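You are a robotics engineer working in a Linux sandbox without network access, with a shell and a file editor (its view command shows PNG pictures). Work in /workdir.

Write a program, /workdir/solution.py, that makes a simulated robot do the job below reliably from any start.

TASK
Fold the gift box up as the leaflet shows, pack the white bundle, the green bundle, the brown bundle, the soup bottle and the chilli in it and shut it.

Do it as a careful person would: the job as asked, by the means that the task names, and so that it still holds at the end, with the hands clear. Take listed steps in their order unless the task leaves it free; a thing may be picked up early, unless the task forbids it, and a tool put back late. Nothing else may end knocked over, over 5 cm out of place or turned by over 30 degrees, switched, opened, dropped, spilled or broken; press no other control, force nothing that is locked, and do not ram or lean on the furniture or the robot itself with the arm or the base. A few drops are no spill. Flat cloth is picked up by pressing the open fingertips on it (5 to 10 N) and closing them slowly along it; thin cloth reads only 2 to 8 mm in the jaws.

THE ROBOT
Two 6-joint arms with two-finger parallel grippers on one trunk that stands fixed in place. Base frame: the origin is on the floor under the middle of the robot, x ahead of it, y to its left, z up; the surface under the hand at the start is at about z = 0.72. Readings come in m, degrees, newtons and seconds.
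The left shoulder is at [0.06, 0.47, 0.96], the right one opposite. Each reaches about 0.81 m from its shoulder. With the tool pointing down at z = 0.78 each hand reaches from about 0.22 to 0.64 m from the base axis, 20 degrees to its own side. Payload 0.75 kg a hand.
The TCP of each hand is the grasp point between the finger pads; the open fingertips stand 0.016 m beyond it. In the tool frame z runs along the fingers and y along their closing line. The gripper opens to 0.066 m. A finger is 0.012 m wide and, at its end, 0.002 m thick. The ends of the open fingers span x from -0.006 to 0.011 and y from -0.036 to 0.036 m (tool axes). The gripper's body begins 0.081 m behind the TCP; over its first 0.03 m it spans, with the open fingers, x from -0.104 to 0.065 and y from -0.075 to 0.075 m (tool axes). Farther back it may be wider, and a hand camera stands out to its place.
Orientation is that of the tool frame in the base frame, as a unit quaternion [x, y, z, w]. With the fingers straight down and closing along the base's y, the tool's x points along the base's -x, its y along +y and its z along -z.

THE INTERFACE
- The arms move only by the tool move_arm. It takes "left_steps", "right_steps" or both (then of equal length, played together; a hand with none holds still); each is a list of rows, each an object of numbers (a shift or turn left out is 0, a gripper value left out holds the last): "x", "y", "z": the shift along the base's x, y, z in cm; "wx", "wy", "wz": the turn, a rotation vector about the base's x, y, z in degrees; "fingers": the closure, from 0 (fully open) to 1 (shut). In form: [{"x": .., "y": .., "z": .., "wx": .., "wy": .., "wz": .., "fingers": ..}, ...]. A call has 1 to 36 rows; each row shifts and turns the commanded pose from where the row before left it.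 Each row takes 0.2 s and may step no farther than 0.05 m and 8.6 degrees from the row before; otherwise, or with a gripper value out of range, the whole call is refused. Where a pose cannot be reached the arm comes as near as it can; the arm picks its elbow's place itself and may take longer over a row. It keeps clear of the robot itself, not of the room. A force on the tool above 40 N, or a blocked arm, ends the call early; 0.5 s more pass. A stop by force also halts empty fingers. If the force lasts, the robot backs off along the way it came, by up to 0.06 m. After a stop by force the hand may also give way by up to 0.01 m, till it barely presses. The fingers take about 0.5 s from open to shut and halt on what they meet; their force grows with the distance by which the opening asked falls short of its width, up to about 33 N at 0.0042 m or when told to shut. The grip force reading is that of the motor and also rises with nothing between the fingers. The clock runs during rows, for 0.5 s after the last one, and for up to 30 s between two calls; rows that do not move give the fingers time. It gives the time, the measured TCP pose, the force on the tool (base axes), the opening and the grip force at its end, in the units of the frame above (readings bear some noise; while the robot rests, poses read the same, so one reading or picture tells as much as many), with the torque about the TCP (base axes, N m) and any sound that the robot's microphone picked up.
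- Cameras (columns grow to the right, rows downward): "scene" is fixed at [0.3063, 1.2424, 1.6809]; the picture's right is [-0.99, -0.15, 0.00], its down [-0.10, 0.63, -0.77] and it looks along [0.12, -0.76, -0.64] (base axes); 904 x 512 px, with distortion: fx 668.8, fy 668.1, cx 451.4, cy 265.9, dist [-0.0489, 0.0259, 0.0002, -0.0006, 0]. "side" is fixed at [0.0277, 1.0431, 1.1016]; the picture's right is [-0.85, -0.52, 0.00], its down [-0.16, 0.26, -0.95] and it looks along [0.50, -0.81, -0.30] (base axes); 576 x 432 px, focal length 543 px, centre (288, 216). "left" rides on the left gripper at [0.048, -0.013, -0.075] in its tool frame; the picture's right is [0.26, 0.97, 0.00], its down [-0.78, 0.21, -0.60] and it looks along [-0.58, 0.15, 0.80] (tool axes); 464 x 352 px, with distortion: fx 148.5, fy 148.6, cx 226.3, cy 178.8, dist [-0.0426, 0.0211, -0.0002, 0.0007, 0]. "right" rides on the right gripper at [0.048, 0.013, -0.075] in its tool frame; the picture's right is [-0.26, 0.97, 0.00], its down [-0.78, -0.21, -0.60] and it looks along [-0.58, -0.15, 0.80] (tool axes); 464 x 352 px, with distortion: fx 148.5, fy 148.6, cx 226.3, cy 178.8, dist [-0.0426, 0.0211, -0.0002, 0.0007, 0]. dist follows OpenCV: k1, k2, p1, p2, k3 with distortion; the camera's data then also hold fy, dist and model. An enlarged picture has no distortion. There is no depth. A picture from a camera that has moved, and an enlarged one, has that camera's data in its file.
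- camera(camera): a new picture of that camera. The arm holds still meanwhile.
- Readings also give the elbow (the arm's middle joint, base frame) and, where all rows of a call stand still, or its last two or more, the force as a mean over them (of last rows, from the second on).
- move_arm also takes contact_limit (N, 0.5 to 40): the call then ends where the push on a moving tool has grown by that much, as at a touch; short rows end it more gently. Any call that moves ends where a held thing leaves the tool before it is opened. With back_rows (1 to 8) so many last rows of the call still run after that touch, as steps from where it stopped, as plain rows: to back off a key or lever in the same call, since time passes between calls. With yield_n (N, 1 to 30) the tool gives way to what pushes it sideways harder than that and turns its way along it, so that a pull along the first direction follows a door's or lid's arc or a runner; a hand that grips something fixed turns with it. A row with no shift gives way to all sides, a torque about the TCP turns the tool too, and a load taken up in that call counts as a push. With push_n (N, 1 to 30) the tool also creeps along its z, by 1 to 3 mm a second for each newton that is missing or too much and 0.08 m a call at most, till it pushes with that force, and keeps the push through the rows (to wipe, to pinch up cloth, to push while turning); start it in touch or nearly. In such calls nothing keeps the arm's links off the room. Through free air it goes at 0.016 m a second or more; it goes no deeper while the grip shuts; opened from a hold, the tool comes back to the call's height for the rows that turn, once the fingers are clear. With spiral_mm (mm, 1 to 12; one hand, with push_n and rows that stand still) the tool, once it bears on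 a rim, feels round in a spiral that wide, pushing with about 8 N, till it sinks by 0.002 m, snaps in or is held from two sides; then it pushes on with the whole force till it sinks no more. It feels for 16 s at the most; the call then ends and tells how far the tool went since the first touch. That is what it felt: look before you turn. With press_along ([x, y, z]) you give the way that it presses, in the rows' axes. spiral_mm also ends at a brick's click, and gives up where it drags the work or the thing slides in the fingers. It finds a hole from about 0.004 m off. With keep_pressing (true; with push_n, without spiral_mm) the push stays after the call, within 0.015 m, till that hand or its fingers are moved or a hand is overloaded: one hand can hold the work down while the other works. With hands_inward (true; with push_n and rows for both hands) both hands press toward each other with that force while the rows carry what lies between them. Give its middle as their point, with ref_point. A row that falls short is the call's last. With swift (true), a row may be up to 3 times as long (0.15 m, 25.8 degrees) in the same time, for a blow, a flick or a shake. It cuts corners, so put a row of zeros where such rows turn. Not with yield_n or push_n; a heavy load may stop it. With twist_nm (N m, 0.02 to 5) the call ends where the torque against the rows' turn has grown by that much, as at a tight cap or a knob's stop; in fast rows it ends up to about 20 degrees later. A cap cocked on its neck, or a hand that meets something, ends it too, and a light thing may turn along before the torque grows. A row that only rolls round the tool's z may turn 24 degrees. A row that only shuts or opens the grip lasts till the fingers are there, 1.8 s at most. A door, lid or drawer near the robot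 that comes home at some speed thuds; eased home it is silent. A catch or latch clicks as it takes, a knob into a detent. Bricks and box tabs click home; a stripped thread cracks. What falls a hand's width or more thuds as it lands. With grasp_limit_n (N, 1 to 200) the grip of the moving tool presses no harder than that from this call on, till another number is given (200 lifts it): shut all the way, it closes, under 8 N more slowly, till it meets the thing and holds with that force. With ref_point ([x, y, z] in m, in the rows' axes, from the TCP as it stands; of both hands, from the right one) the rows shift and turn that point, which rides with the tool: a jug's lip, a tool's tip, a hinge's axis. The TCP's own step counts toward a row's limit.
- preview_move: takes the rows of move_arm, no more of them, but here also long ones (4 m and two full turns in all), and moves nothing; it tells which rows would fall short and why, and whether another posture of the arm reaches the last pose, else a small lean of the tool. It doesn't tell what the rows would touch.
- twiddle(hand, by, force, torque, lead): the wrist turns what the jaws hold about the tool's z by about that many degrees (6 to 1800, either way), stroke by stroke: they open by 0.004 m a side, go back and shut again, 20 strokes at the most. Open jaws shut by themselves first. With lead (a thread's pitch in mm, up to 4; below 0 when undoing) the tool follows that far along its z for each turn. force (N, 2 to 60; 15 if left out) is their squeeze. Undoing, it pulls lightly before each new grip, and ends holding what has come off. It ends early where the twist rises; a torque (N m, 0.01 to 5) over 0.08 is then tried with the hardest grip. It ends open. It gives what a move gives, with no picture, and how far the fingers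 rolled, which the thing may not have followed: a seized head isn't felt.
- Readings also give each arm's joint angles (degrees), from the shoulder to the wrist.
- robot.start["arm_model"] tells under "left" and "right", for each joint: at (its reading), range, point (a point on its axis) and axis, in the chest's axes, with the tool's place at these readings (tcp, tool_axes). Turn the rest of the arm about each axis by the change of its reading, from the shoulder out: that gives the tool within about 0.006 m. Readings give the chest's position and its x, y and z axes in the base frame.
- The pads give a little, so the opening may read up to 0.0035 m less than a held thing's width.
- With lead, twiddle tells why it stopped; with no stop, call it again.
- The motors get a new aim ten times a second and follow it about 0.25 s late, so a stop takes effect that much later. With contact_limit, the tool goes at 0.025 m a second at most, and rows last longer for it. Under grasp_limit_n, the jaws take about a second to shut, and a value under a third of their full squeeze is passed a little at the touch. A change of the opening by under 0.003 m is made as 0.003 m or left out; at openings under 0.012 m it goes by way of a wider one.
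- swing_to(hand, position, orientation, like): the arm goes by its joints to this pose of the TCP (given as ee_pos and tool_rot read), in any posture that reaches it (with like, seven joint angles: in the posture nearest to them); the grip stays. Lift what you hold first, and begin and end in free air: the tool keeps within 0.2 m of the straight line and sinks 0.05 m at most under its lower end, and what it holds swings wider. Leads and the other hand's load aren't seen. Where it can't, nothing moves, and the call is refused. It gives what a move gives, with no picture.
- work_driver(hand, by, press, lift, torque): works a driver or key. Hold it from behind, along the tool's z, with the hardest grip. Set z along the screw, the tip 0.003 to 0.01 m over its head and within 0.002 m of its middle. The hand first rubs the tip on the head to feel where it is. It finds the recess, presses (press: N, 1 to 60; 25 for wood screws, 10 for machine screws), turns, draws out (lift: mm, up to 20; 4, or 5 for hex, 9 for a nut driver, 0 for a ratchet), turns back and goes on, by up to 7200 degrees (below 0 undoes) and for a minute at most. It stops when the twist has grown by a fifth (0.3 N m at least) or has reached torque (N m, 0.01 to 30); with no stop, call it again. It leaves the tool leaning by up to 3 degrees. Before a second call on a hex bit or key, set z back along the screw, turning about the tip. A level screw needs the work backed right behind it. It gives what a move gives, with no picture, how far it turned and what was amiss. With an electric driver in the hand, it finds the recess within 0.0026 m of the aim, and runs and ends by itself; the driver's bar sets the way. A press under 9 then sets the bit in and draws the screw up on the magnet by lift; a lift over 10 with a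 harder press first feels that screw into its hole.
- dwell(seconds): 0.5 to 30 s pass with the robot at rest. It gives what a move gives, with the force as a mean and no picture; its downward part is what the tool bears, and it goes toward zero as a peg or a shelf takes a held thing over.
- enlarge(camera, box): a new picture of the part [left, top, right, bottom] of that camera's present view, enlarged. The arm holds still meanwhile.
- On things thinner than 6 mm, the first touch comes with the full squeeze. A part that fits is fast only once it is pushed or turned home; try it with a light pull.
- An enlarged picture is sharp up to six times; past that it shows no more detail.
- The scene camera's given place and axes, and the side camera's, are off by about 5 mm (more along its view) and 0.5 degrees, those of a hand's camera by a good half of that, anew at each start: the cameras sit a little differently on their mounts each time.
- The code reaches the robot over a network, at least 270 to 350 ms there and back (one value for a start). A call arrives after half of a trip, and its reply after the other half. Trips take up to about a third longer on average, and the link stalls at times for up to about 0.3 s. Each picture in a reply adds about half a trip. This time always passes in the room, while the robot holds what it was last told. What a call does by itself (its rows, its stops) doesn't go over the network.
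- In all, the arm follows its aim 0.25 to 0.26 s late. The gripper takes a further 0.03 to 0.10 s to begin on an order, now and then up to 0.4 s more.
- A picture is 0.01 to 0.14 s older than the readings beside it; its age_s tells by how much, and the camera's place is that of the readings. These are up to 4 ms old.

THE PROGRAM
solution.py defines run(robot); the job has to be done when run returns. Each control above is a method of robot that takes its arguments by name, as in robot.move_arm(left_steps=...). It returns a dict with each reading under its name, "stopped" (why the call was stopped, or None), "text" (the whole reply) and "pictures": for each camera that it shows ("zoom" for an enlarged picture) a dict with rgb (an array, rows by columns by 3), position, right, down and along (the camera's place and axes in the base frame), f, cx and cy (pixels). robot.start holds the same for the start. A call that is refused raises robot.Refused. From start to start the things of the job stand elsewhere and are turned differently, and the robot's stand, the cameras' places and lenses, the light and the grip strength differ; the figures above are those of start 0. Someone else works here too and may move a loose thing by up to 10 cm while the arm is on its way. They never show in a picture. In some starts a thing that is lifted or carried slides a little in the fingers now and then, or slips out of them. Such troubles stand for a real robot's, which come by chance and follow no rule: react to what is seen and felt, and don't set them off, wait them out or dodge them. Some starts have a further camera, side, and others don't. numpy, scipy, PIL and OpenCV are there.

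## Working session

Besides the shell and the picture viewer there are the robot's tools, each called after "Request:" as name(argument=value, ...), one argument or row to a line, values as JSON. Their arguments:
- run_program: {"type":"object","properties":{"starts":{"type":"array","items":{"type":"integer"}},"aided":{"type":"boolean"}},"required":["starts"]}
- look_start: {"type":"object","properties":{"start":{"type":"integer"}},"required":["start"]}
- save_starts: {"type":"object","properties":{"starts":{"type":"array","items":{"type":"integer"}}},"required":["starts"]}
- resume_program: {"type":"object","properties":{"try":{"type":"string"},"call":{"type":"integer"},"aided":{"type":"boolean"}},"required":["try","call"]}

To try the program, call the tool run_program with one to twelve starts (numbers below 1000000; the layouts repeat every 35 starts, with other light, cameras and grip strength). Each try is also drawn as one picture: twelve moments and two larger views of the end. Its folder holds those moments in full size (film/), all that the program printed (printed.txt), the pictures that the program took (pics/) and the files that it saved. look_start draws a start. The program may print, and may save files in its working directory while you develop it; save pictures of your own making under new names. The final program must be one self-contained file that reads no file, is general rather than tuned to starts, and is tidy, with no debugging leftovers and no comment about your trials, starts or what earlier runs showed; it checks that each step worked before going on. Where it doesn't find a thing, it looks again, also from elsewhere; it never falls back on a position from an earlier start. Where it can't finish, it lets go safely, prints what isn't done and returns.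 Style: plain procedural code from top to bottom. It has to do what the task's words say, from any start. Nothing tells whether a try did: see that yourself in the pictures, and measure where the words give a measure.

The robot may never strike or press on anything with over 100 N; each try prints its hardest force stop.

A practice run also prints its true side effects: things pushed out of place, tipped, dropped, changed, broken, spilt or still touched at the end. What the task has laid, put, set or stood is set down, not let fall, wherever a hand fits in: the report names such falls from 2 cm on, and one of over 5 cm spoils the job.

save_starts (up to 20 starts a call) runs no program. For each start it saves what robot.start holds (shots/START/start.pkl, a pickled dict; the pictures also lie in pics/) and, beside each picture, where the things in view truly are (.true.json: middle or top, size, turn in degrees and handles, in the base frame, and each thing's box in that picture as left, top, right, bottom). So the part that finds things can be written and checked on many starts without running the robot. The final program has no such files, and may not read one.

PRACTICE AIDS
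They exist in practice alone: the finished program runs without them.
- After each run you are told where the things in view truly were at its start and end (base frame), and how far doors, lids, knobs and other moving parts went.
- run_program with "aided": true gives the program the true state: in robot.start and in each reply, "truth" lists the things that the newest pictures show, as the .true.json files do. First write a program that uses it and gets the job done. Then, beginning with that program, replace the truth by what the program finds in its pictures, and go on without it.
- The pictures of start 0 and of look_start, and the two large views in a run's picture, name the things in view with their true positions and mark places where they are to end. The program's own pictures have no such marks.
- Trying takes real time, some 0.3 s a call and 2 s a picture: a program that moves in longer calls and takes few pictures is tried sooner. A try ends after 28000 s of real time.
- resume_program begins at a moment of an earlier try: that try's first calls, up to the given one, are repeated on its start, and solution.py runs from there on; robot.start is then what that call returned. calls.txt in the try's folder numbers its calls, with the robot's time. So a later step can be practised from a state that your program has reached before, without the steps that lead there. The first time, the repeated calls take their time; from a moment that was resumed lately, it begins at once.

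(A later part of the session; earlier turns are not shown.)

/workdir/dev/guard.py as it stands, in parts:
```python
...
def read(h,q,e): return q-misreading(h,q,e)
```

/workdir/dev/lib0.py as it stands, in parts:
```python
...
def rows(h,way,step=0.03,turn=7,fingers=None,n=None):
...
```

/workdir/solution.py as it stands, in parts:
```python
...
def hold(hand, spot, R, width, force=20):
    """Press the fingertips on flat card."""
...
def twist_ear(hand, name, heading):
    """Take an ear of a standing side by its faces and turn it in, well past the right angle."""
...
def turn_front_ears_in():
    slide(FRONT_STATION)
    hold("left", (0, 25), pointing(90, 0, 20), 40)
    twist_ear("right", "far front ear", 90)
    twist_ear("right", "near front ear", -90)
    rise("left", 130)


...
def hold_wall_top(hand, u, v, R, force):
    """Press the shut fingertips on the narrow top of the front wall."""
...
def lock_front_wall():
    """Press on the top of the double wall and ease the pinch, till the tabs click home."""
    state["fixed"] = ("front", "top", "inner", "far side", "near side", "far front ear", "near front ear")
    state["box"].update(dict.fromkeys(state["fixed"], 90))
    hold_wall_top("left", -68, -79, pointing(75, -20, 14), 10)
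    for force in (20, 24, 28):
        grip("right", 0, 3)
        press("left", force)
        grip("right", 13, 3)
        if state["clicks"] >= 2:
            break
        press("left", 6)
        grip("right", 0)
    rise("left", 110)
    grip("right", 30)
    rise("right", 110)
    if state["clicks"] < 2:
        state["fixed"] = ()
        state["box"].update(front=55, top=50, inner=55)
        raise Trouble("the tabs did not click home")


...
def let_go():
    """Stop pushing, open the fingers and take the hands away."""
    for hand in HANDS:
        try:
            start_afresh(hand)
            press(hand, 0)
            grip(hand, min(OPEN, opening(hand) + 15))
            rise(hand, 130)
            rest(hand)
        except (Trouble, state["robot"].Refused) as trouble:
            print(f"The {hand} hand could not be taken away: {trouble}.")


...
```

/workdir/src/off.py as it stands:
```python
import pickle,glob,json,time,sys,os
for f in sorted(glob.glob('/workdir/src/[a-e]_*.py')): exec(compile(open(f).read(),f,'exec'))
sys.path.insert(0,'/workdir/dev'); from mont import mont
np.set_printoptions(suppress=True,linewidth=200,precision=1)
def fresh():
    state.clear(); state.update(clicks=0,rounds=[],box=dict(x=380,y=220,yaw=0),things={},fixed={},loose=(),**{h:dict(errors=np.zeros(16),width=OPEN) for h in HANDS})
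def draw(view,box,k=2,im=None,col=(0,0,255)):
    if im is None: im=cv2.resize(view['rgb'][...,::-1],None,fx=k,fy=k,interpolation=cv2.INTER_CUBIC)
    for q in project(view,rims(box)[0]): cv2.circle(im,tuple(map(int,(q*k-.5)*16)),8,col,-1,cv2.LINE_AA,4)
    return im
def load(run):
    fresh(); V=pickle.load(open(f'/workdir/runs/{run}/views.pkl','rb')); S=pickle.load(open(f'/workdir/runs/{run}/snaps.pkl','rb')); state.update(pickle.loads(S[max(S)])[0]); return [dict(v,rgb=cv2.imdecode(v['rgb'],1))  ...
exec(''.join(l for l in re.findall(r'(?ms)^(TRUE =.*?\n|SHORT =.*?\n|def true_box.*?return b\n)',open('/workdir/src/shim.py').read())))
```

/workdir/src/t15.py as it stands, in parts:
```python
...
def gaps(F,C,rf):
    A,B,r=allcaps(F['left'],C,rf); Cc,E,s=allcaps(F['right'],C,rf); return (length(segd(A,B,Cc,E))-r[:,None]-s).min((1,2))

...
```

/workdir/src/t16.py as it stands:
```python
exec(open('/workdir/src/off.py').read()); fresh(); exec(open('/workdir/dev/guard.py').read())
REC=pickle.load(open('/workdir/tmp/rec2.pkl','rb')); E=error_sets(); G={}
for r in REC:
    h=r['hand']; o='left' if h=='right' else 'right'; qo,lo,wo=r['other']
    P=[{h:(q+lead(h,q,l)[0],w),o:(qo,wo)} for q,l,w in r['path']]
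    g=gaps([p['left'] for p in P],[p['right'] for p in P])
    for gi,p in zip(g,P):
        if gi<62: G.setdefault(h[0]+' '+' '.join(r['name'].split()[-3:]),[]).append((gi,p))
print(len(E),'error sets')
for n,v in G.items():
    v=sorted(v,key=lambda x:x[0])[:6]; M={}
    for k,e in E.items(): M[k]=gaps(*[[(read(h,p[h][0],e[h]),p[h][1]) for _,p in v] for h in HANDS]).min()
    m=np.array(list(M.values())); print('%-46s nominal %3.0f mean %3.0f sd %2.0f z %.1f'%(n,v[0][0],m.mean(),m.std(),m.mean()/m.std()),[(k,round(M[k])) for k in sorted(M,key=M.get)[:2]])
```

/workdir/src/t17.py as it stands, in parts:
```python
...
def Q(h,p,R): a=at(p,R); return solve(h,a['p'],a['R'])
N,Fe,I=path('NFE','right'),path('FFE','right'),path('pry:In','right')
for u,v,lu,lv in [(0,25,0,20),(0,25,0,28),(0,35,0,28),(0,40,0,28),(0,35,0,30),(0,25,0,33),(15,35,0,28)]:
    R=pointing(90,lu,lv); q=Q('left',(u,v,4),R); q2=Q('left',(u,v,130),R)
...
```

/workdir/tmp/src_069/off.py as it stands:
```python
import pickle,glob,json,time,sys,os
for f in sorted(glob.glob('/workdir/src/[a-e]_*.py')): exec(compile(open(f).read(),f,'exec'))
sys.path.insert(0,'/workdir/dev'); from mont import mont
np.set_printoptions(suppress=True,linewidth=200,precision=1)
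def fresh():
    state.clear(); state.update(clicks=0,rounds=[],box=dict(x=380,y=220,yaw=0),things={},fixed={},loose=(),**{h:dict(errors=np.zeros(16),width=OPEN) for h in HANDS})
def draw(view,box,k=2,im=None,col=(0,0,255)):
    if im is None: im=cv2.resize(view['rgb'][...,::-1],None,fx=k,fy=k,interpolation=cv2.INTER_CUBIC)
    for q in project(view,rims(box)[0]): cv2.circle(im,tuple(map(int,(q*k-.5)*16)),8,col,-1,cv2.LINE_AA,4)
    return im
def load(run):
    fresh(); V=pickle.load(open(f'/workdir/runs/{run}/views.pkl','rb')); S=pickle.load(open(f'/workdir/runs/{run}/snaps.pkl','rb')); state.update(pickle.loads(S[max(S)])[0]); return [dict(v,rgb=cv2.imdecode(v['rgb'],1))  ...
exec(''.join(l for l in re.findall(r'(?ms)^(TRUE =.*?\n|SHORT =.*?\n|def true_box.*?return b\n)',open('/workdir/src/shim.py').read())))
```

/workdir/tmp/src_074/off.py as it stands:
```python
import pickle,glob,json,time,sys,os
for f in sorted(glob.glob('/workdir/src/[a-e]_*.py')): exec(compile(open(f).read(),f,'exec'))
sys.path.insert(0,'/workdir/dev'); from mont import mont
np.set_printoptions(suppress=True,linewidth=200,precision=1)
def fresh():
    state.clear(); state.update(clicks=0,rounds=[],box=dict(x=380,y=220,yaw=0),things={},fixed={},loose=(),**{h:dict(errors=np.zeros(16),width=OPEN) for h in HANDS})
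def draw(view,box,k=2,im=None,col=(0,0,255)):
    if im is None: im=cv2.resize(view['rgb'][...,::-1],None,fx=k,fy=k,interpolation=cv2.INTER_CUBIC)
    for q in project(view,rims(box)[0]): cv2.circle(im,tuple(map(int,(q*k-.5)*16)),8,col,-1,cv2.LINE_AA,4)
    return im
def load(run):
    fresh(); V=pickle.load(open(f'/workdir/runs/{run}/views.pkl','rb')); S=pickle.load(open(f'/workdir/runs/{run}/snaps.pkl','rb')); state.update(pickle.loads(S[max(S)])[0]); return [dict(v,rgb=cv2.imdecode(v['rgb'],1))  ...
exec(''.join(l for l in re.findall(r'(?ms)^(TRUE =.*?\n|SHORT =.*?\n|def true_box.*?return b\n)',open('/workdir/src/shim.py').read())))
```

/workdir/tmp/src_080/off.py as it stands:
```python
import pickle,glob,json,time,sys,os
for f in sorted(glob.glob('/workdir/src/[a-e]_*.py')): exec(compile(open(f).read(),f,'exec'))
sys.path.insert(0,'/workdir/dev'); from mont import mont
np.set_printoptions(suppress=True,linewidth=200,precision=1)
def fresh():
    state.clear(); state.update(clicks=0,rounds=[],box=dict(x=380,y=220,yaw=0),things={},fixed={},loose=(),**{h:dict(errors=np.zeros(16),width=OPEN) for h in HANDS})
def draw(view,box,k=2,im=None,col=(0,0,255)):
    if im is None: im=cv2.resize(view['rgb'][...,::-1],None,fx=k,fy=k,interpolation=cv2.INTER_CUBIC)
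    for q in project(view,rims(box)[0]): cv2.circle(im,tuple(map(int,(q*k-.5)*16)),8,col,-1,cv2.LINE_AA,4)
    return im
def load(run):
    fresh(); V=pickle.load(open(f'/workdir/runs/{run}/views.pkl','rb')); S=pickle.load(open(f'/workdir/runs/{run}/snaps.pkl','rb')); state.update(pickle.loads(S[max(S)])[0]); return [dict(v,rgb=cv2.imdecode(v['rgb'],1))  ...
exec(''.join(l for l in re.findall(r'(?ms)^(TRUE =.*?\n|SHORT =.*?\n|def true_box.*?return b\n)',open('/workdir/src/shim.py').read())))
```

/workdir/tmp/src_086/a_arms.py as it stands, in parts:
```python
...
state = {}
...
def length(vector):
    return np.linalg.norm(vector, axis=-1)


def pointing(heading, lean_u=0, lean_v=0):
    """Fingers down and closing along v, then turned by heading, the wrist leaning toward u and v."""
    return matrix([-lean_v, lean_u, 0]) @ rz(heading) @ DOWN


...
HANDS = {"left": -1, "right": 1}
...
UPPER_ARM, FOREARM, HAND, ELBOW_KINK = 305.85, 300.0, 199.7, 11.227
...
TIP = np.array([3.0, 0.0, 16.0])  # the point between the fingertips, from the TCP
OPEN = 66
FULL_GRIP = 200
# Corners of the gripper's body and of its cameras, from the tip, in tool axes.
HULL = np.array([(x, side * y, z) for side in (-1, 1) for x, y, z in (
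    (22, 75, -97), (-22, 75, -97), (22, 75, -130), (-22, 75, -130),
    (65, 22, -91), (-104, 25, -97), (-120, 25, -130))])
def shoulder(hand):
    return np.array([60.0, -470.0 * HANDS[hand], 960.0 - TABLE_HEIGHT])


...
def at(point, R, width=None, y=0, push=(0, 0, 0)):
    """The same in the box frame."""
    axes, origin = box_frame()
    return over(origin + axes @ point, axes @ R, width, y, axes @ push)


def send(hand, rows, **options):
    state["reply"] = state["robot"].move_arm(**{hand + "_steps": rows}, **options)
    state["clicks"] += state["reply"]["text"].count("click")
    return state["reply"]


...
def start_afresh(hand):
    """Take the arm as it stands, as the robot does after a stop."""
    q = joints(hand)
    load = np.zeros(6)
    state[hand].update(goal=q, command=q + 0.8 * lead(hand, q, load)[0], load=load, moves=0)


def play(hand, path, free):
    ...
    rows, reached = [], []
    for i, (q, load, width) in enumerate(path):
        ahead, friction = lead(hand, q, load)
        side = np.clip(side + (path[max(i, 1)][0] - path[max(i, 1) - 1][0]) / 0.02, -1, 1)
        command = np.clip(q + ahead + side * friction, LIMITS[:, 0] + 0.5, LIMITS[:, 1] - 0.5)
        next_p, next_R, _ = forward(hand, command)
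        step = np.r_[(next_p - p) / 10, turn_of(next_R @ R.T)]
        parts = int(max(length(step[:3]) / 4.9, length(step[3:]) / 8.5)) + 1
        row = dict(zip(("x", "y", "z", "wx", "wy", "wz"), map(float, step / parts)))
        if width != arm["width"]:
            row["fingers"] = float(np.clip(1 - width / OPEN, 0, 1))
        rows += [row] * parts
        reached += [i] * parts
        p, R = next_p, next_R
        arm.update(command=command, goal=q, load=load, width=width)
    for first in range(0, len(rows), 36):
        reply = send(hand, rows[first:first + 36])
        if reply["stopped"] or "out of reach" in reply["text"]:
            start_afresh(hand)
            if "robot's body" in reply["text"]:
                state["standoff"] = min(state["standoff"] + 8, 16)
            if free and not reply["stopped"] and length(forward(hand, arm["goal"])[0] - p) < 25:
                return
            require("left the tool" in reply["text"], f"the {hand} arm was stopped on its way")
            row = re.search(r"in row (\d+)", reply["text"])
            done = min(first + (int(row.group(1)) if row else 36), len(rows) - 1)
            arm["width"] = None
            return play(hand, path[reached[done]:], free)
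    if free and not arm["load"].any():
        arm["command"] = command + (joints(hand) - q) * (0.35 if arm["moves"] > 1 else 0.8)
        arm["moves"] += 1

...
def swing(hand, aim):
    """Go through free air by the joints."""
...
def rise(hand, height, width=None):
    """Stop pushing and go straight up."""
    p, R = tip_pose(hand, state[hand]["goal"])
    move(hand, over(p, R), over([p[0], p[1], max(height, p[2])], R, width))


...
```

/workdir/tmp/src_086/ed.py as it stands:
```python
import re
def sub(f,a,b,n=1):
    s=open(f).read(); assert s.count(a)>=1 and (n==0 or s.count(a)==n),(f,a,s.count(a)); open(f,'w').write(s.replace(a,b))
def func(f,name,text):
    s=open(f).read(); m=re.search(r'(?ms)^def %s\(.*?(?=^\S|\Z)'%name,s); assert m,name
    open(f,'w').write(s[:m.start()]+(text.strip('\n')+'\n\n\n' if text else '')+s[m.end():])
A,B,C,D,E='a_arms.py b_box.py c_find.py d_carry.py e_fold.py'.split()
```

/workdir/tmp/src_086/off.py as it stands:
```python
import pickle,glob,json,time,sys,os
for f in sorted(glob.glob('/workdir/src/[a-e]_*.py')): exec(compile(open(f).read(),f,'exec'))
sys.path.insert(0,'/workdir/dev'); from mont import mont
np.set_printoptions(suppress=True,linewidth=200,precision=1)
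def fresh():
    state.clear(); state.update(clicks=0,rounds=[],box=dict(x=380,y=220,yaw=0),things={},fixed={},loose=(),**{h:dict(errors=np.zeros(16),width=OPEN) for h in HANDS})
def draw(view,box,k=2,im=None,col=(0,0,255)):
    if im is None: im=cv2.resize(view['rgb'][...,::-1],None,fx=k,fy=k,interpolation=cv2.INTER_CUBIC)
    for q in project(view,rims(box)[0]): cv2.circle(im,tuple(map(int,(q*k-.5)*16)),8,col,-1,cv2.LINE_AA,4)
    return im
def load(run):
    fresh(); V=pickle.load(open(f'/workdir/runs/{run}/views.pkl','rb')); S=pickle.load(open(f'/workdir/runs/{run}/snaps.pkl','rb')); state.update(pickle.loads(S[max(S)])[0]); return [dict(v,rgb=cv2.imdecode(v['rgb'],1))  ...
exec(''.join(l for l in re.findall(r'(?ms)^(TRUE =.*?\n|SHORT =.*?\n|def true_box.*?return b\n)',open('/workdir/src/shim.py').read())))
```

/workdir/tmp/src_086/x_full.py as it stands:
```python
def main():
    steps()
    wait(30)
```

```bash
cd /workdir/src; python3 - <<'E'
s=open('t17.py').read(); s=s[:s.index('for u,v,lu,lv')]
s+='''
a_=np.radians(68.5+ELBOW_KINK)
def room(h,p,R):
    a=at(p,R); w=a['p']-a['R']@TIP-HAND*a['R'][:,2]-shoulder(h)
    r=length(w[:2]); e=UPPER_ARM*np.array([np.sin(a_),np.cos(a_)]); far=np.sqrt(603**2-w[2]**2)
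    if w[2]<605*np.cos(a_): far=min(far,e[0]+np.sqrt(FOREARM**2-(w[2]-e[1])**2))
    return round(far-r)
for u,v,hd,lu,lv in [(0,25,90,0,20),(0,25,90,8,28),(0,25,90,12,28),(20,25,90,0,28),(30,25,90,0,28),(30,25,90,0,20),(30,25,90,5,24),(20,25,90,8,28),(15,25,90,10,28),(20,25,90,12,28),(10,30,90,12,28),(35,20,90,5,28),(20,25,70,8,28),(20,25,110,8,28)]:
    R=pointing(hd,lu,lv); q=Q('left',(u,v,4),R); q2=Q('left',(u,v,130),R)
    print((u,v,hd,lu,lv),[round(gaps([(a,40)]*len(P),P).min()) for a,P in((q,N),(q,Fe),(q2,I))],'low',round((HULL@R.T)[:,2].min()+4),'room',room('left',(u,v,4),R),room('left',(u,v,130),R))
'''
open('t18.py','w').write(s)
E
python3 t18.py
```

```text
(0, 25, 90, 0, 20) [1, 39, 20] low 60 room 77 86
(0, 25, 90, 8, 28) [19, 45, 32] low 37 room 73 89
(0, 25, 90, 12, 28) [25, 42, 30] low 34 room 62 79
(20, 25, 90, 0, 28) [15, 40, 34] low 41 room 80 95
(30, 25, 90, 0, 28) [21, 37, 30] low 41 room 73 88
(30, 25, 90, 0, 20) [10, 27, 29] low 60 room 58 66
(30, 25, 90, 5, 24) [23, 28, 32] low 48 room 53 65
(20, 25, 90, 8, 28) [28, 37, 35] low 37 room 59 75
(15, 25, 90, 10, 28) [28, 37, 34] low 35 room 57 73
(20, 25, 90, 12, 28) [34, 34, 34] low 34 room 48 64
(10, 30, 90, 12, 28) [32, 41, 36] low 34 room 58 75
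(35, 20, 90, 5, 28) [28, 30, 27] low 38 room 53 68
(20, 25, 70, 8, 28) [22, 38, 34] low 37 room 58 74
(20, 25, 110, 8, 28) [26, 36, 29] low 41 room 60 75
```

```bash
cd /workdir/src; python3 - <<'X'
exec(open('ed.py').read())
sub(E,'''    hold("left", (0, 25), pointing(90, 0, 20), 40)
    twist_ear("right", "far front ear", 90)''','''    hold("left", (25, 30), pointing(90, 7, 28), 40)
    twist_ear("right", "far front ear", 90)''')
sub(E,'''    hold_wall_top("left", -68, -79, pointing(75, -20, 14), 10)
''','''    aside = pointing(75, -20, 14)
    rise("left", 110)
    swing("left", at((-68, -20, 120), aside))
    hold_wall_top("left", -68, -79, aside, 10)
''')
sub(E,'''    """Stop pushing, open the fingers and take the hands away."""
    for hand in HANDS:
''','''    """Stop pushing, open the fingers and take the hands away, the one that holds the box down last."""
    for hand in sorted(HANDS, key=lambda hand: length(state[hand]["load"][:3])):
''')
sub(A,'''        if reply["stopped"] or "out of reach" in reply["text"]:
            start_afresh(hand)
''','''        if reply["stopped"] or "out of reach" in reply["text"]:
            number = re.search(r"row (\\d+)", reply["text"])
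            done = min(first + (int(number.group(1)) if number else 36), len(rows) - 1)
            if "other arm" in reply["text"]:  # go back a little, or neither arm may move
                send(hand, [{axis: -row[axis] for axis in ROW_AXES} for row in rows[:done][:-5:-1]])
            start_afresh(hand)
''')
sub(A,'''            row = re.search(r"in row (\\d+)", reply["text"])
            done = min(first + (int(row.group(1)) if row else 36), len(rows) - 1)
''','')
sub(A,'''dict(zip(("x", "y", "z", "wx", "wy", "wz"), map''','''dict(zip(ROW_AXES, map''')
sub(A,'''FULL_GRIP = 200
''','''FULL_GRIP = 200
ROW_AXES = ("x", "y", "z", "wx", "wy", "wz")
''')
X
sed -n '/^def play/,/^def straight/p' a_arms.py | tail -24; ./mk x_rec2.py; P=TROUBLE python3 dry.py 0 | cut -c1-60; python3 t16.py | awk '{for(i=1;i<=NF;i++) if($i=="nominal" && $(i+1)<36) print}'; ./mk x_full.py;  P=TROUBLE python3 dry.py 3 10 30 | cut -c1-60; cp ../tmp/final_086.py ../solution.py; grep -l "robot's body" ../runs/*/out.txt | tr '\n' ' '; grep -c -i "row" ../start0/*.txt 2>/dev/null
```

```text
        reached += [i] * parts
        p, R = next_p, next_R
        arm.update(command=command, goal=q, load=load, width=width)
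    for first in range(0, len(rows), 36):
        reply = send(hand, rows[first:first + 36])
        if reply["stopped"] or "out of reach" in reply["text"]:
            number = re.search(r"row (\d+)", reply["text"])
            done = min(first + (int(number.group(1)) if number else 36), len(rows) - 1)
            if "other arm" in reply["text"]:  # go back a little, or neither arm may move
                send(hand, [{axis: -row[axis] for axis in ROW_AXES} for row in rows[:done][:-5:-1]])
            start_afresh(hand)
            if "robot's body" in reply["text"]:
                state["standoff"] = min(state["standoff"] + 8, 16)
            if free and not reply["stopped"] and length(forward(hand, arm["goal"])[0] - p) < 25:
                return
            require("left the tool" in reply["text"], f"the {hand} arm was stopped on its way")
            arm["width"] = None
            return play(hand, path[reached[done]:], free)
    if free and not arm["load"].any():
        arm["command"] = command + (joints(hand) - q) * (0.35 if arm["moves"] > 1 else 0.8)
        arm["moves"] += 1


def straight_path(hand, q, load, width, aims, step, turn):
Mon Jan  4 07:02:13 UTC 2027

0 DONE 467 t1087 {'x': 428, 'y': 296, 'yaw': -25, 'Fr': 0, '
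r turn_front_e twist_ear:NFE                   nominal  32 mean  33 sd  6 z 5.7 [('65', 25), ('3032', 25)]
r fold_front_w roll_inner_w pinch_walls        nominal  29 mean  30 sd  6 z 5.2 [('12176', 19), ('30', 20)]
l lock_front_w hold_wall_to hover              nominal  31 mean  30 sd  6 z 4.7 [('53', 19), ('48', 20)]
r raise_wings_ rest                            nominal  35 mean  34 sd  7 z 5.1 [('70', 22), ('53', 22)]
l raise_wings_:NW fold_up:NW push_over:NW      nominal  28 mean  29 sd  5 z 6.3 [('12176', 20), ('75', 22)]
l raise_wings_:FW fold_up:FW push_over:FW      nominal  32 mean  34 sd  4 z 8.2 [('75', 25), ('12176', 26)]
r shut_lid tuck_flap bend                      nominal  26 mean  28 sd  5 z 5.7 [('10530', 20), ('11160', 20)]
l shut_lid tuck_flap lower_lid                 nominal  23 mean  25 sd  4 z 6.2 [('10530', 18), ('65', 18)]
r shut_lid tuck_flap                           nominal  28 mean  29 sd  5 z 5.7 [('12176', 20), ('11160', 21)]
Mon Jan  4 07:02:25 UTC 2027

3 DONE 664 t1400 {'x': 444, 'y': 152, 'yaw': 18, 'Fr': 0, 'T

10 DONE 704 t1499 {'x': 427, 'y': 309, 'yaw': 25, 'Fr': 0, '

30 DONE 672 t1424 {'x': 344, 'y': 232, 'yaw': -7, 'Fr': 0, '
../runs/018_start9/out.txt ../runs/040_start9/out.txt ../runs/048_start16/out.txt ../runs/069_start17/out.txt ../runs/069_start3/out.txt ../runs/083_start30/out.txt 
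```

```bash
cd /workdir/src && ls -la && cat mk && ./mk && wc -l ../solution.py && md5sum ../solution.py
```

```text
total 212
drwxr-xr-x  2 agent agent  4096 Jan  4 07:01 .
drwxr-xr-x 10 agent agent  4096 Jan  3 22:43 ..
-rw-r--r--  1 agent agent 13409 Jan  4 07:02 a_arms.py
-rw-r--r--  1 agent agent 18874 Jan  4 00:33 b_box.py
-rw-r--r--  1 agent agent  6976 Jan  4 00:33 c_find.py
-rw-r--r--  1 agent agent 11204 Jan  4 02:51 d_carry.py
-rw-r--r--  1 agent agent  2276 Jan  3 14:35 dry.py
-rw-r--r--  1 agent agent 21028 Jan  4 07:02 e_fold.py
-rw-r--r--  1 agent agent   427 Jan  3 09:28 ed.py
-rw-r--r--  1 agent agent   951 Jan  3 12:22 marg.py
-rwxr-xr-x  1 agent agent   124 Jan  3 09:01 mk
-rw-r--r--  1 agent agent  1104 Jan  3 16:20 off.py
-rw-r--r--  1 agent agent  6824 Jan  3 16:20 shim.py
-rw-r--r--  1 agent agent   725 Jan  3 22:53 t1.py
-rw-r--r--  1 agent agent   772 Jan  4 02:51 t10.py
-rw-r--r--  1 agent agent  1435 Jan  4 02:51 t11.py
-rw-r--r--  1 agent agent   674 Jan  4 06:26 t12.py
-rw-r--r--  1 agent agent   820 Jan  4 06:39 t13.py
-rw-r--r--  1 agent agent  2087 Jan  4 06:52 t14.py
-rw-r--r--  1 agent agent  2278 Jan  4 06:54 t15.py
-rw-r--r--  1 agent agent   886 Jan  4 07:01 t16.py
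-rw-r--r--  1 agent agent  1364 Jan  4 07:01 t17.py
-rw-r--r--  1 agent agent  1261 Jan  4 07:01 t18.py
-rw-r--r--  1 agent agent  1804 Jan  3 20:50 t2.py
-rw-r--r--  1 agent agent   839 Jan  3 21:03 t3.py
-rw-r--r--  1 agent agent  2423 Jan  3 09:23 t4.py
-rw-r--r--  1 agent agent   715 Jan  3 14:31 t5.py
-rw-r--r--  1 agent agent   633 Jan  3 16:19 t6.py
-rw-r--r--  1 agent agent   876 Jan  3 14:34 t7.py
-rw-r--r--  1 agent agent  1501 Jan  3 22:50 t8.py
-rw-r--r--  1 agent agent  1067 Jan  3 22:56 t9.py
-rw-r--r--  1 agent agent    77 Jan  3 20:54 var.py
-rw-r--r--  1 agent agent    37 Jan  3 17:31 x_full.py
-rw-r--r--  1 agent agent  1973 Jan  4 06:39 x_in.py
-rw-r--r--  1 agent agent  1064 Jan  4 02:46 x_prev.py
-rw-r--r--  1 agent agent  1110 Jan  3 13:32 x_rec.py
-rw-r--r--  1 agent agent  1416 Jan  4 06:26 x_rec2.py
#!/bin/bash
cd /workdir/src; cat [a-e]_*.py ${1:+shim.py} "$@" > ../solution.py; python3 -m py_compile ../solution.py; date
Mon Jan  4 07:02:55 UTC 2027
1612 ../solution.py
79ac12fc96d3f7da96389566a481dfe9  ../solution.py
```

```bash
cd /workdir/src && cat a_arms.py
```

```text
"""Fold the gift box, pack the five things in it and shut it.

Lengths are in mm, angles in degrees and forces in N. The table frame is the base frame with z = 0
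on the table. The box frame lies under the middle of the box's floor, with u along the front wall
and v toward the lid. Card springs back, so every crease is first folded well past its final angle.
"""
import itertools
import re

import cv2
import numpy as np
from scipy.optimize import least_squares
from scipy.spatial.transform import Rotation

# What is known so far:
#   robot, reply    the robot and its last readings
#   left, right     each arm's goal, command, load, opening and measured errors
#   box             the box's x, y and yaw, and the angle of each panel that has been folded
#   fixed, loose    the panels that are locked at their angles, and those whose angles are only guessed
#   things, packed  where each thing lies (x, y, yaw), and which are in the box
#   rounds          the sights of the flat blank from which the arms' errors were learnt
#   clicks, searches, standoff   clicks heard, searches for a thing so far, extra distance from the trunk
state = {}


class Trouble(Exception):
    """A step did not work."""


def require(condition, complaint):
    if not condition:
        raise Trouble(complaint)


# ---------------------------------------------------------------------------------------- geometry

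UP = np.array([0.0, 0.0, 1.0])
DOWN = np.diag([-1.0, 1.0, -1.0])


def rx(angle):
    c, s = np.cos(np.radians(angle)), np.sin(np.radians(angle))
    return np.array([[1, 0, 0], [0, c, -s], [0, s, c]])


def ry(angle):
    c, s = np.cos(np.radians(angle)), np.sin(np.radians(angle))
    return np.array([[c, 0, s], [0, 1, 0], [-s, 0, c]])


def rz(angle):
    c, s = np.cos(np.radians(angle)), np.sin(np.radians(angle))
    return np.array([[c, -s, 0], [s, c, 0], [0, 0, 1]])


def matrix(turn):
    return Rotation.from_rotvec(np.radians(turn)).as_matrix()


def turn_of(R):
    return Rotation.from_matrix(R).as_rotvec(degrees=True)


def length(vector):
    return np.linalg.norm(vector, axis=-1)


def pointing(heading, lean_u=0, lean_v=0):
    """Fingers down and closing along v, then turned by heading, the wrist leaning toward u and v."""
    return matrix([-lean_v, lean_u, 0]) @ rz(heading) @ DOWN


def box_frame():
    box = state["box"]
    return rz(box["yaw"]), np.array([box["x"], box["y"], 0])


def in_box_frame(point):
    axes, origin = box_frame()
    return (point - origin) @ axes


# -------------------------------------------------------------------------------------------- arms

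HANDS = {"left": -1, "right": 1}
TABLE_HEIGHT = 720
UPPER_ARM, FOREARM, HAND, ELBOW_KINK = 305.85, 300.0, 199.7, 11.227
LIMITS = np.array([[-175, 175], [-104, 70], [2, 178], [-175, 175], [-105, 126], [-175, 175]])
STIFFNESS = np.array([43, 265, 227, 78, 37, 10.4]) * 1000  # N mm per radian
TIP = np.array([3.0, 0.0, 16.0])  # the point between the fingertips, from the TCP
OPEN = 66
FULL_GRIP = 200
ROW_AXES = ("x", "y", "z", "wx", "wy", "wz")
# Corners of the gripper's body and of its cameras, from the tip, in tool axes.
HULL = np.array([(x, side * y, z) for side in (-1, 1) for x, y, z in (
    (22, 75, -97), (-22, 75, -97), (22, 75, -130), (-22, 75, -130),
    (65, 22, -91), (-104, 25, -97), (-120, 25, -130))])


def shoulder(hand):
    return np.array([60.0, -470.0 * HANDS[hand], 960.0 - TABLE_HEIGHT])


def forward(hand, q):
    """The TCP's place, the tool's axes and the Jacobian at the joint angles q."""
    s = HANDS[hand]
    R1 = rz(s * q[0])
    R3 = R1 @ ry(q[1] + q[2] - 90)
    R4 = R3 @ rx(s * q[3])
    R = R4 @ ry(q[4]) @ rx(s * q[5]) @ ry(90)
    base = shoulder(hand)
    elbow = base + R1 @ ry(q[1] + ELBOW_KINK) @ UP * UPPER_ARM
    wrist = elbow + R3[:, 0] * FOREARM
    p = wrist + R[:, 2] * HAND
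    axes = np.array([s * UP, R1[:, 1], R1[:, 1], s * R3[:, 0], R4[:, 1], s * R[:, 2]])
    pivots = np.array([base, base, elbow, wrist, wrist, wrist])
    return p, R, np.r_[np.cross(axes, p - pivots).T, axes.T]


def inverse(hand, p, R):
    """The joint angles for a pose of the TCP, or None if it is too far."""
    s = HANDS[hand]
    wrist = p - HAND * R[:, 2] - shoulder(hand)
    c = (wrist @ wrist - UPPER_ARM ** 2 - FOREARM ** 2) / (2 * UPPER_ARM * FOREARM)
    if abs(c) > 1:
        return None
    inward = np.arctan2(FOREARM * np.sqrt(1 - c * c), UPPER_ARM + FOREARM * c)
    q1 = np.degrees(np.arctan2(wrist[1], wrist[0]))
    q2 = np.degrees(np.arctan2(length(wrist[:2]), wrist[2]) - inward) - ELBOW_KINK
    q3 = np.degrees(np.arccos(c)) + ELBOW_KINK
    M = (rz(q1) @ ry(q2 + q3 - 90)).T @ R @ ry(-90)
    q4, q5, q6 = np.degrees([np.arctan2(M[1, 0], -M[2, 0]), np.arccos(np.clip(M[0, 0], -1, 1)),
                             np.arctan2(M[0, 1], M[0, 2])])
    return np.array([s * q1, q2, q3, s * q4, q5, s * q6])


def levers(hand, q):
    """The level distances (m) from each joint's axis to the TCP and to the wrist."""
    _, R, J = forward(hand, q)
    return J[2] / 1000, (J[2] - HAND * np.cross(J[3:].T, R[:, 2])[:, 2]) / 1000


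def misreading(hand, q, errors):
    """How far the joints truly lie from their readings: fixed offsets, and flex under the weight."""
    tool, wrist = levers(hand, q)
    return errors[:6] + np.r_[0, errors[6:10] * [wrist[1], wrist[2], tool[3], tool[4]], 0]


def lead(hand, q, load):
    """How far the command must lead each joint to bear the weight and a load, and its friction."""
    tool, wrist = levers(hand, q)
    _, R, J = forward(hand, q)
    torque = J.T @ np.r_[load[:3], load[3:] + np.cross(R @ TIP, load[:3])]
    sag = [0, 2.7 * wrist[1], 2.37 * wrist[2] - 0.56 * tool[2], 2.9 * tool[3], 4.5 * tool[4], 0]
    give = np.degrees(torque / STIFFNESS)
    friction = [0.34, max(0.15, abs(1.55 * wrist[1] + 0.5 * give[1])),
                0.19 + abs(0.87 * wrist[2] + 0.45 * give[2]), 0.16, 0.09, 0.32]
    return sag + give, np.array(friction)


def joints(hand):
    """The joint readings, refined with the TCP's finer reading."""
    reply = state["reply"]
    q = np.delete(reply[hand + "_joint angles"], 2).astype(float)
    p, _, J = forward(hand, q)
    miss = np.array(reply[hand + "_ee_pos"]) * 1000 - TABLE_HEIGHT * UP - p
    q[:3] += np.degrees(np.linalg.lstsq(J[:3, :3], miss, rcond=0.05)[0])
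    return q


def opening(hand):
    return state["reply"][hand + "_gripper_width"] * 1000


def tip_pose(hand, q):
    """Where the tip truly is when the joints read q."""
    p, R, _ = forward(hand, q + misreading(hand, q, state[hand]["errors"]))
    return p + R @ TIP, R


def finger(hand, y=0):
    """The point y along the closing line from the tip, in the box frame."""
    p, R = tip_pose(hand, joints(hand))
    return in_box_frame(p + R[:, 1] * y)


def solve(hand, p, R):
    """The readings at which the tip truly has this pose, or None."""
    q = inverse(hand, p - R @ TIP, R)
    if q is None:
        return None
    errors = state[hand]["errors"]
    q = q - misreading(hand, q - misreading(hand, q, errors), errors)
    within = (q > LIMITS[:, 0] + 1.5).all() and (q < LIMITS[:, 1] - 1.5).all()
    return q if within and q[2] > 20 and q[4] > 7 else None


def solve_nearly(hand, p, R):
    """The same, but with the wrist leaning a little toward the shoulder where that is needed."""
    axis = np.cross(UP, shoulder(hand) - p)
    answers = (solve(hand, p, matrix(lean * axis / length(axis)) @ R) for lean in range(7))
    return next((q for q in answers if q is not None), None)


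def over(point, R, width=None, y=0, push=(0, 0, 0)):
    """An aim in the table frame for the point y along the closing line, pushing there with a force."""
    arm = R[:, 1] * y
    return dict(p=point - arm, R=R, width=width, load=np.r_[push, np.cross(arm, push)])


def at(point, R, width=None, y=0, push=(0, 0, 0)):
    """The same in the box frame."""
    axes, origin = box_frame()
    return over(origin + axes @ point, axes @ R, width, y, axes @ push)


def send(hand, rows, **options):
    state["reply"] = state["robot"].move_arm(**{hand + "_steps": rows}, **options)
    state["clicks"] += state["reply"]["text"].count("click")
    return state["reply"]


def wait(seconds):
    state["reply"] = state["robot"].dwell(seconds=seconds)
    state["clicks"] += state["reply"]["text"].count("click")


def start_afresh(hand):
    """Take the arm as it stands, as the robot does after a stop."""
    q = joints(hand)
    load = np.zeros(6)
    state[hand].update(goal=q, command=q + 0.8 * lead(hand, q, load)[0], load=load, moves=0)


def play(hand, path, free):
    """Drive through a path of (joints, load, width). A move through free air also learns its miss."""
    arm = state[hand]
    last = joints(hand) if free and not arm["load"].any() else arm["goal"]
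    ahead, friction = lead(hand, last, arm["load"])
    side = np.clip((arm["command"] - last - ahead) / friction, -1, 1)
    p, R, _ = forward(hand, arm["command"])
    path = [(last, arm["load"], arm["width"])] + path
    rows, reached = [], []
    for i, (q, load, width) in enumerate(path):
        ahead, friction = lead(hand, q, load)
        side = np.clip(side + (path[max(i, 1)][0] - path[max(i, 1) - 1][0]) / 0.02, -1, 1)
        command = np.clip(q + ahead + side * friction, LIMITS[:, 0] + 0.5, LIMITS[:, 1] - 0.5)
        next_p, next_R, _ = forward(hand, command)
        step = np.r_[(next_p - p) / 10, turn_of(next_R @ R.T)]
        parts = int(max(length(step[:3]) / 4.9, length(step[3:]) / 8.5)) + 1
        row = dict(zip(ROW_AXES, map(float, step / parts)))
        if width != arm["width"]:
            row["fingers"] = float(np.clip(1 - width / OPEN, 0, 1))
        rows += [row] * parts
        reached += [i] * parts
        p, R = next_p, next_R
        arm.update(command=command, goal=q, load=load, width=width)
    for first in range(0, len(rows), 36):
        reply = send(hand, rows[first:first + 36])
        if reply["stopped"] or "out of reach" in reply["text"]:
            number = re.search(r"row (\d+)", reply["text"])
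            done = min(first + (int(number.group(1)) if number else 36), len(rows) - 1)
            if "other arm" in reply["text"]:  # go back a little, or neither arm may move
                send(hand, [{axis: -row[axis] for axis in ROW_AXES} for row in rows[:done][:-5:-1]])
            start_afresh(hand)
            if "robot's body" in reply["text"]:
                state["standoff"] = min(state["standoff"] + 8, 16)
            if free and not reply["stopped"] and length(forward(hand, arm["goal"])[0] - p) < 25:
                return
            require("left the tool" in reply["text"], f"the {hand} arm was stopped on its way")
            arm["width"] = None
            return play(hand, path[reached[done]:], free)
    if free and not arm["load"].any():
        arm["command"] = command + (joints(hand) - q) * (0.35 if arm["moves"] > 1 else 0.8)
        arm["moves"] += 1


def straight_path(hand, q, load, width, aims, step, turn):
    """The path from the joints q through the aims, in steps of at most step and turn, or None."""
    p, R = tip_pose(hand, q)
    path = []
    for aim in aims:
        shift, spin, more = aim["p"] - p, turn_of(aim["R"] @ R.T), aim["load"] - load
        wider = 0 if aim["width"] is None else aim["width"] - width
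        count = int(np.ceil(max(1, length(shift) / step, length(spin) / turn, length(more[:3]) / 10)))
        for t in np.arange(1, count + 1) / count:
            before, q = q, solve_nearly(hand, p + shift * t, matrix(spin * t) @ R)
            if q is None or np.abs(q - before).max() > 90:
                return None
            path.append((q, load + more * t, width + wider * t))
        p, R, load, width = aim["p"], aim["R"], aim["load"], width + wider
    return path


def move(hand, *aims, step=30, turn=6, free=True):
    arm = state[hand]
    path = straight_path(hand, arm["goal"], arm["load"], arm["width"], aims, step, turn)
    require(path, f"the {hand} arm cannot reach where it has to go")
    play(hand, path, free)


def work(hand, *aims, step=30, turn=6):
    """A move in touch with something."""
    move(hand, *aims, step=step, turn=turn, free=False)


def swing(hand, aim):
    """Go through free air by the joints."""
    arm = state[hand]
    q = solve_nearly(hand, aim["p"], aim["R"])
    require(q is not None, f"the {hand} arm cannot reach where it has to go")
    way = q - arm["goal"]
    count = int(max(np.abs(way) @ [1.6, 1.6, 1.2, 0.5, 0.5, 0.5], np.abs(way).max()) / 7) + 1
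    width = arm["width"] if aim["width"] is None else aim["width"]
    play(hand, [(arm["goal"] + way * (i + 1) / count, np.zeros(6), width) for i in range(count)], True)


def grip(hand, width, force=FULL_GRIP):
    send(hand, [{"fingers": float(np.clip(1 - width / OPEN, 0, 1))}], grasp_limit_n=force)
    state[hand]["width"] = width


def press(hand, force, y=0):
    """Press down where the hand stands."""
    state[hand]["goal"] = joints(hand)
    R = box_frame()[0].T @ tip_pose(hand, joints(hand))[1]
    work(hand, at(finger(hand, y) - UP, R, y=y, push=-force * UP))


def rise(hand, height, width=None):
    """Stop pushing and go straight up."""
    p, R = tip_pose(hand, state[hand]["goal"])
    move(hand, over(p, R), over([p[0], p[1], max(height, p[2])], R, width))


def rest(hand):
    swing(hand, over((360, 30 - 330 * HANDS[hand], 170), pointing(45 * HANDS[hand])))
```

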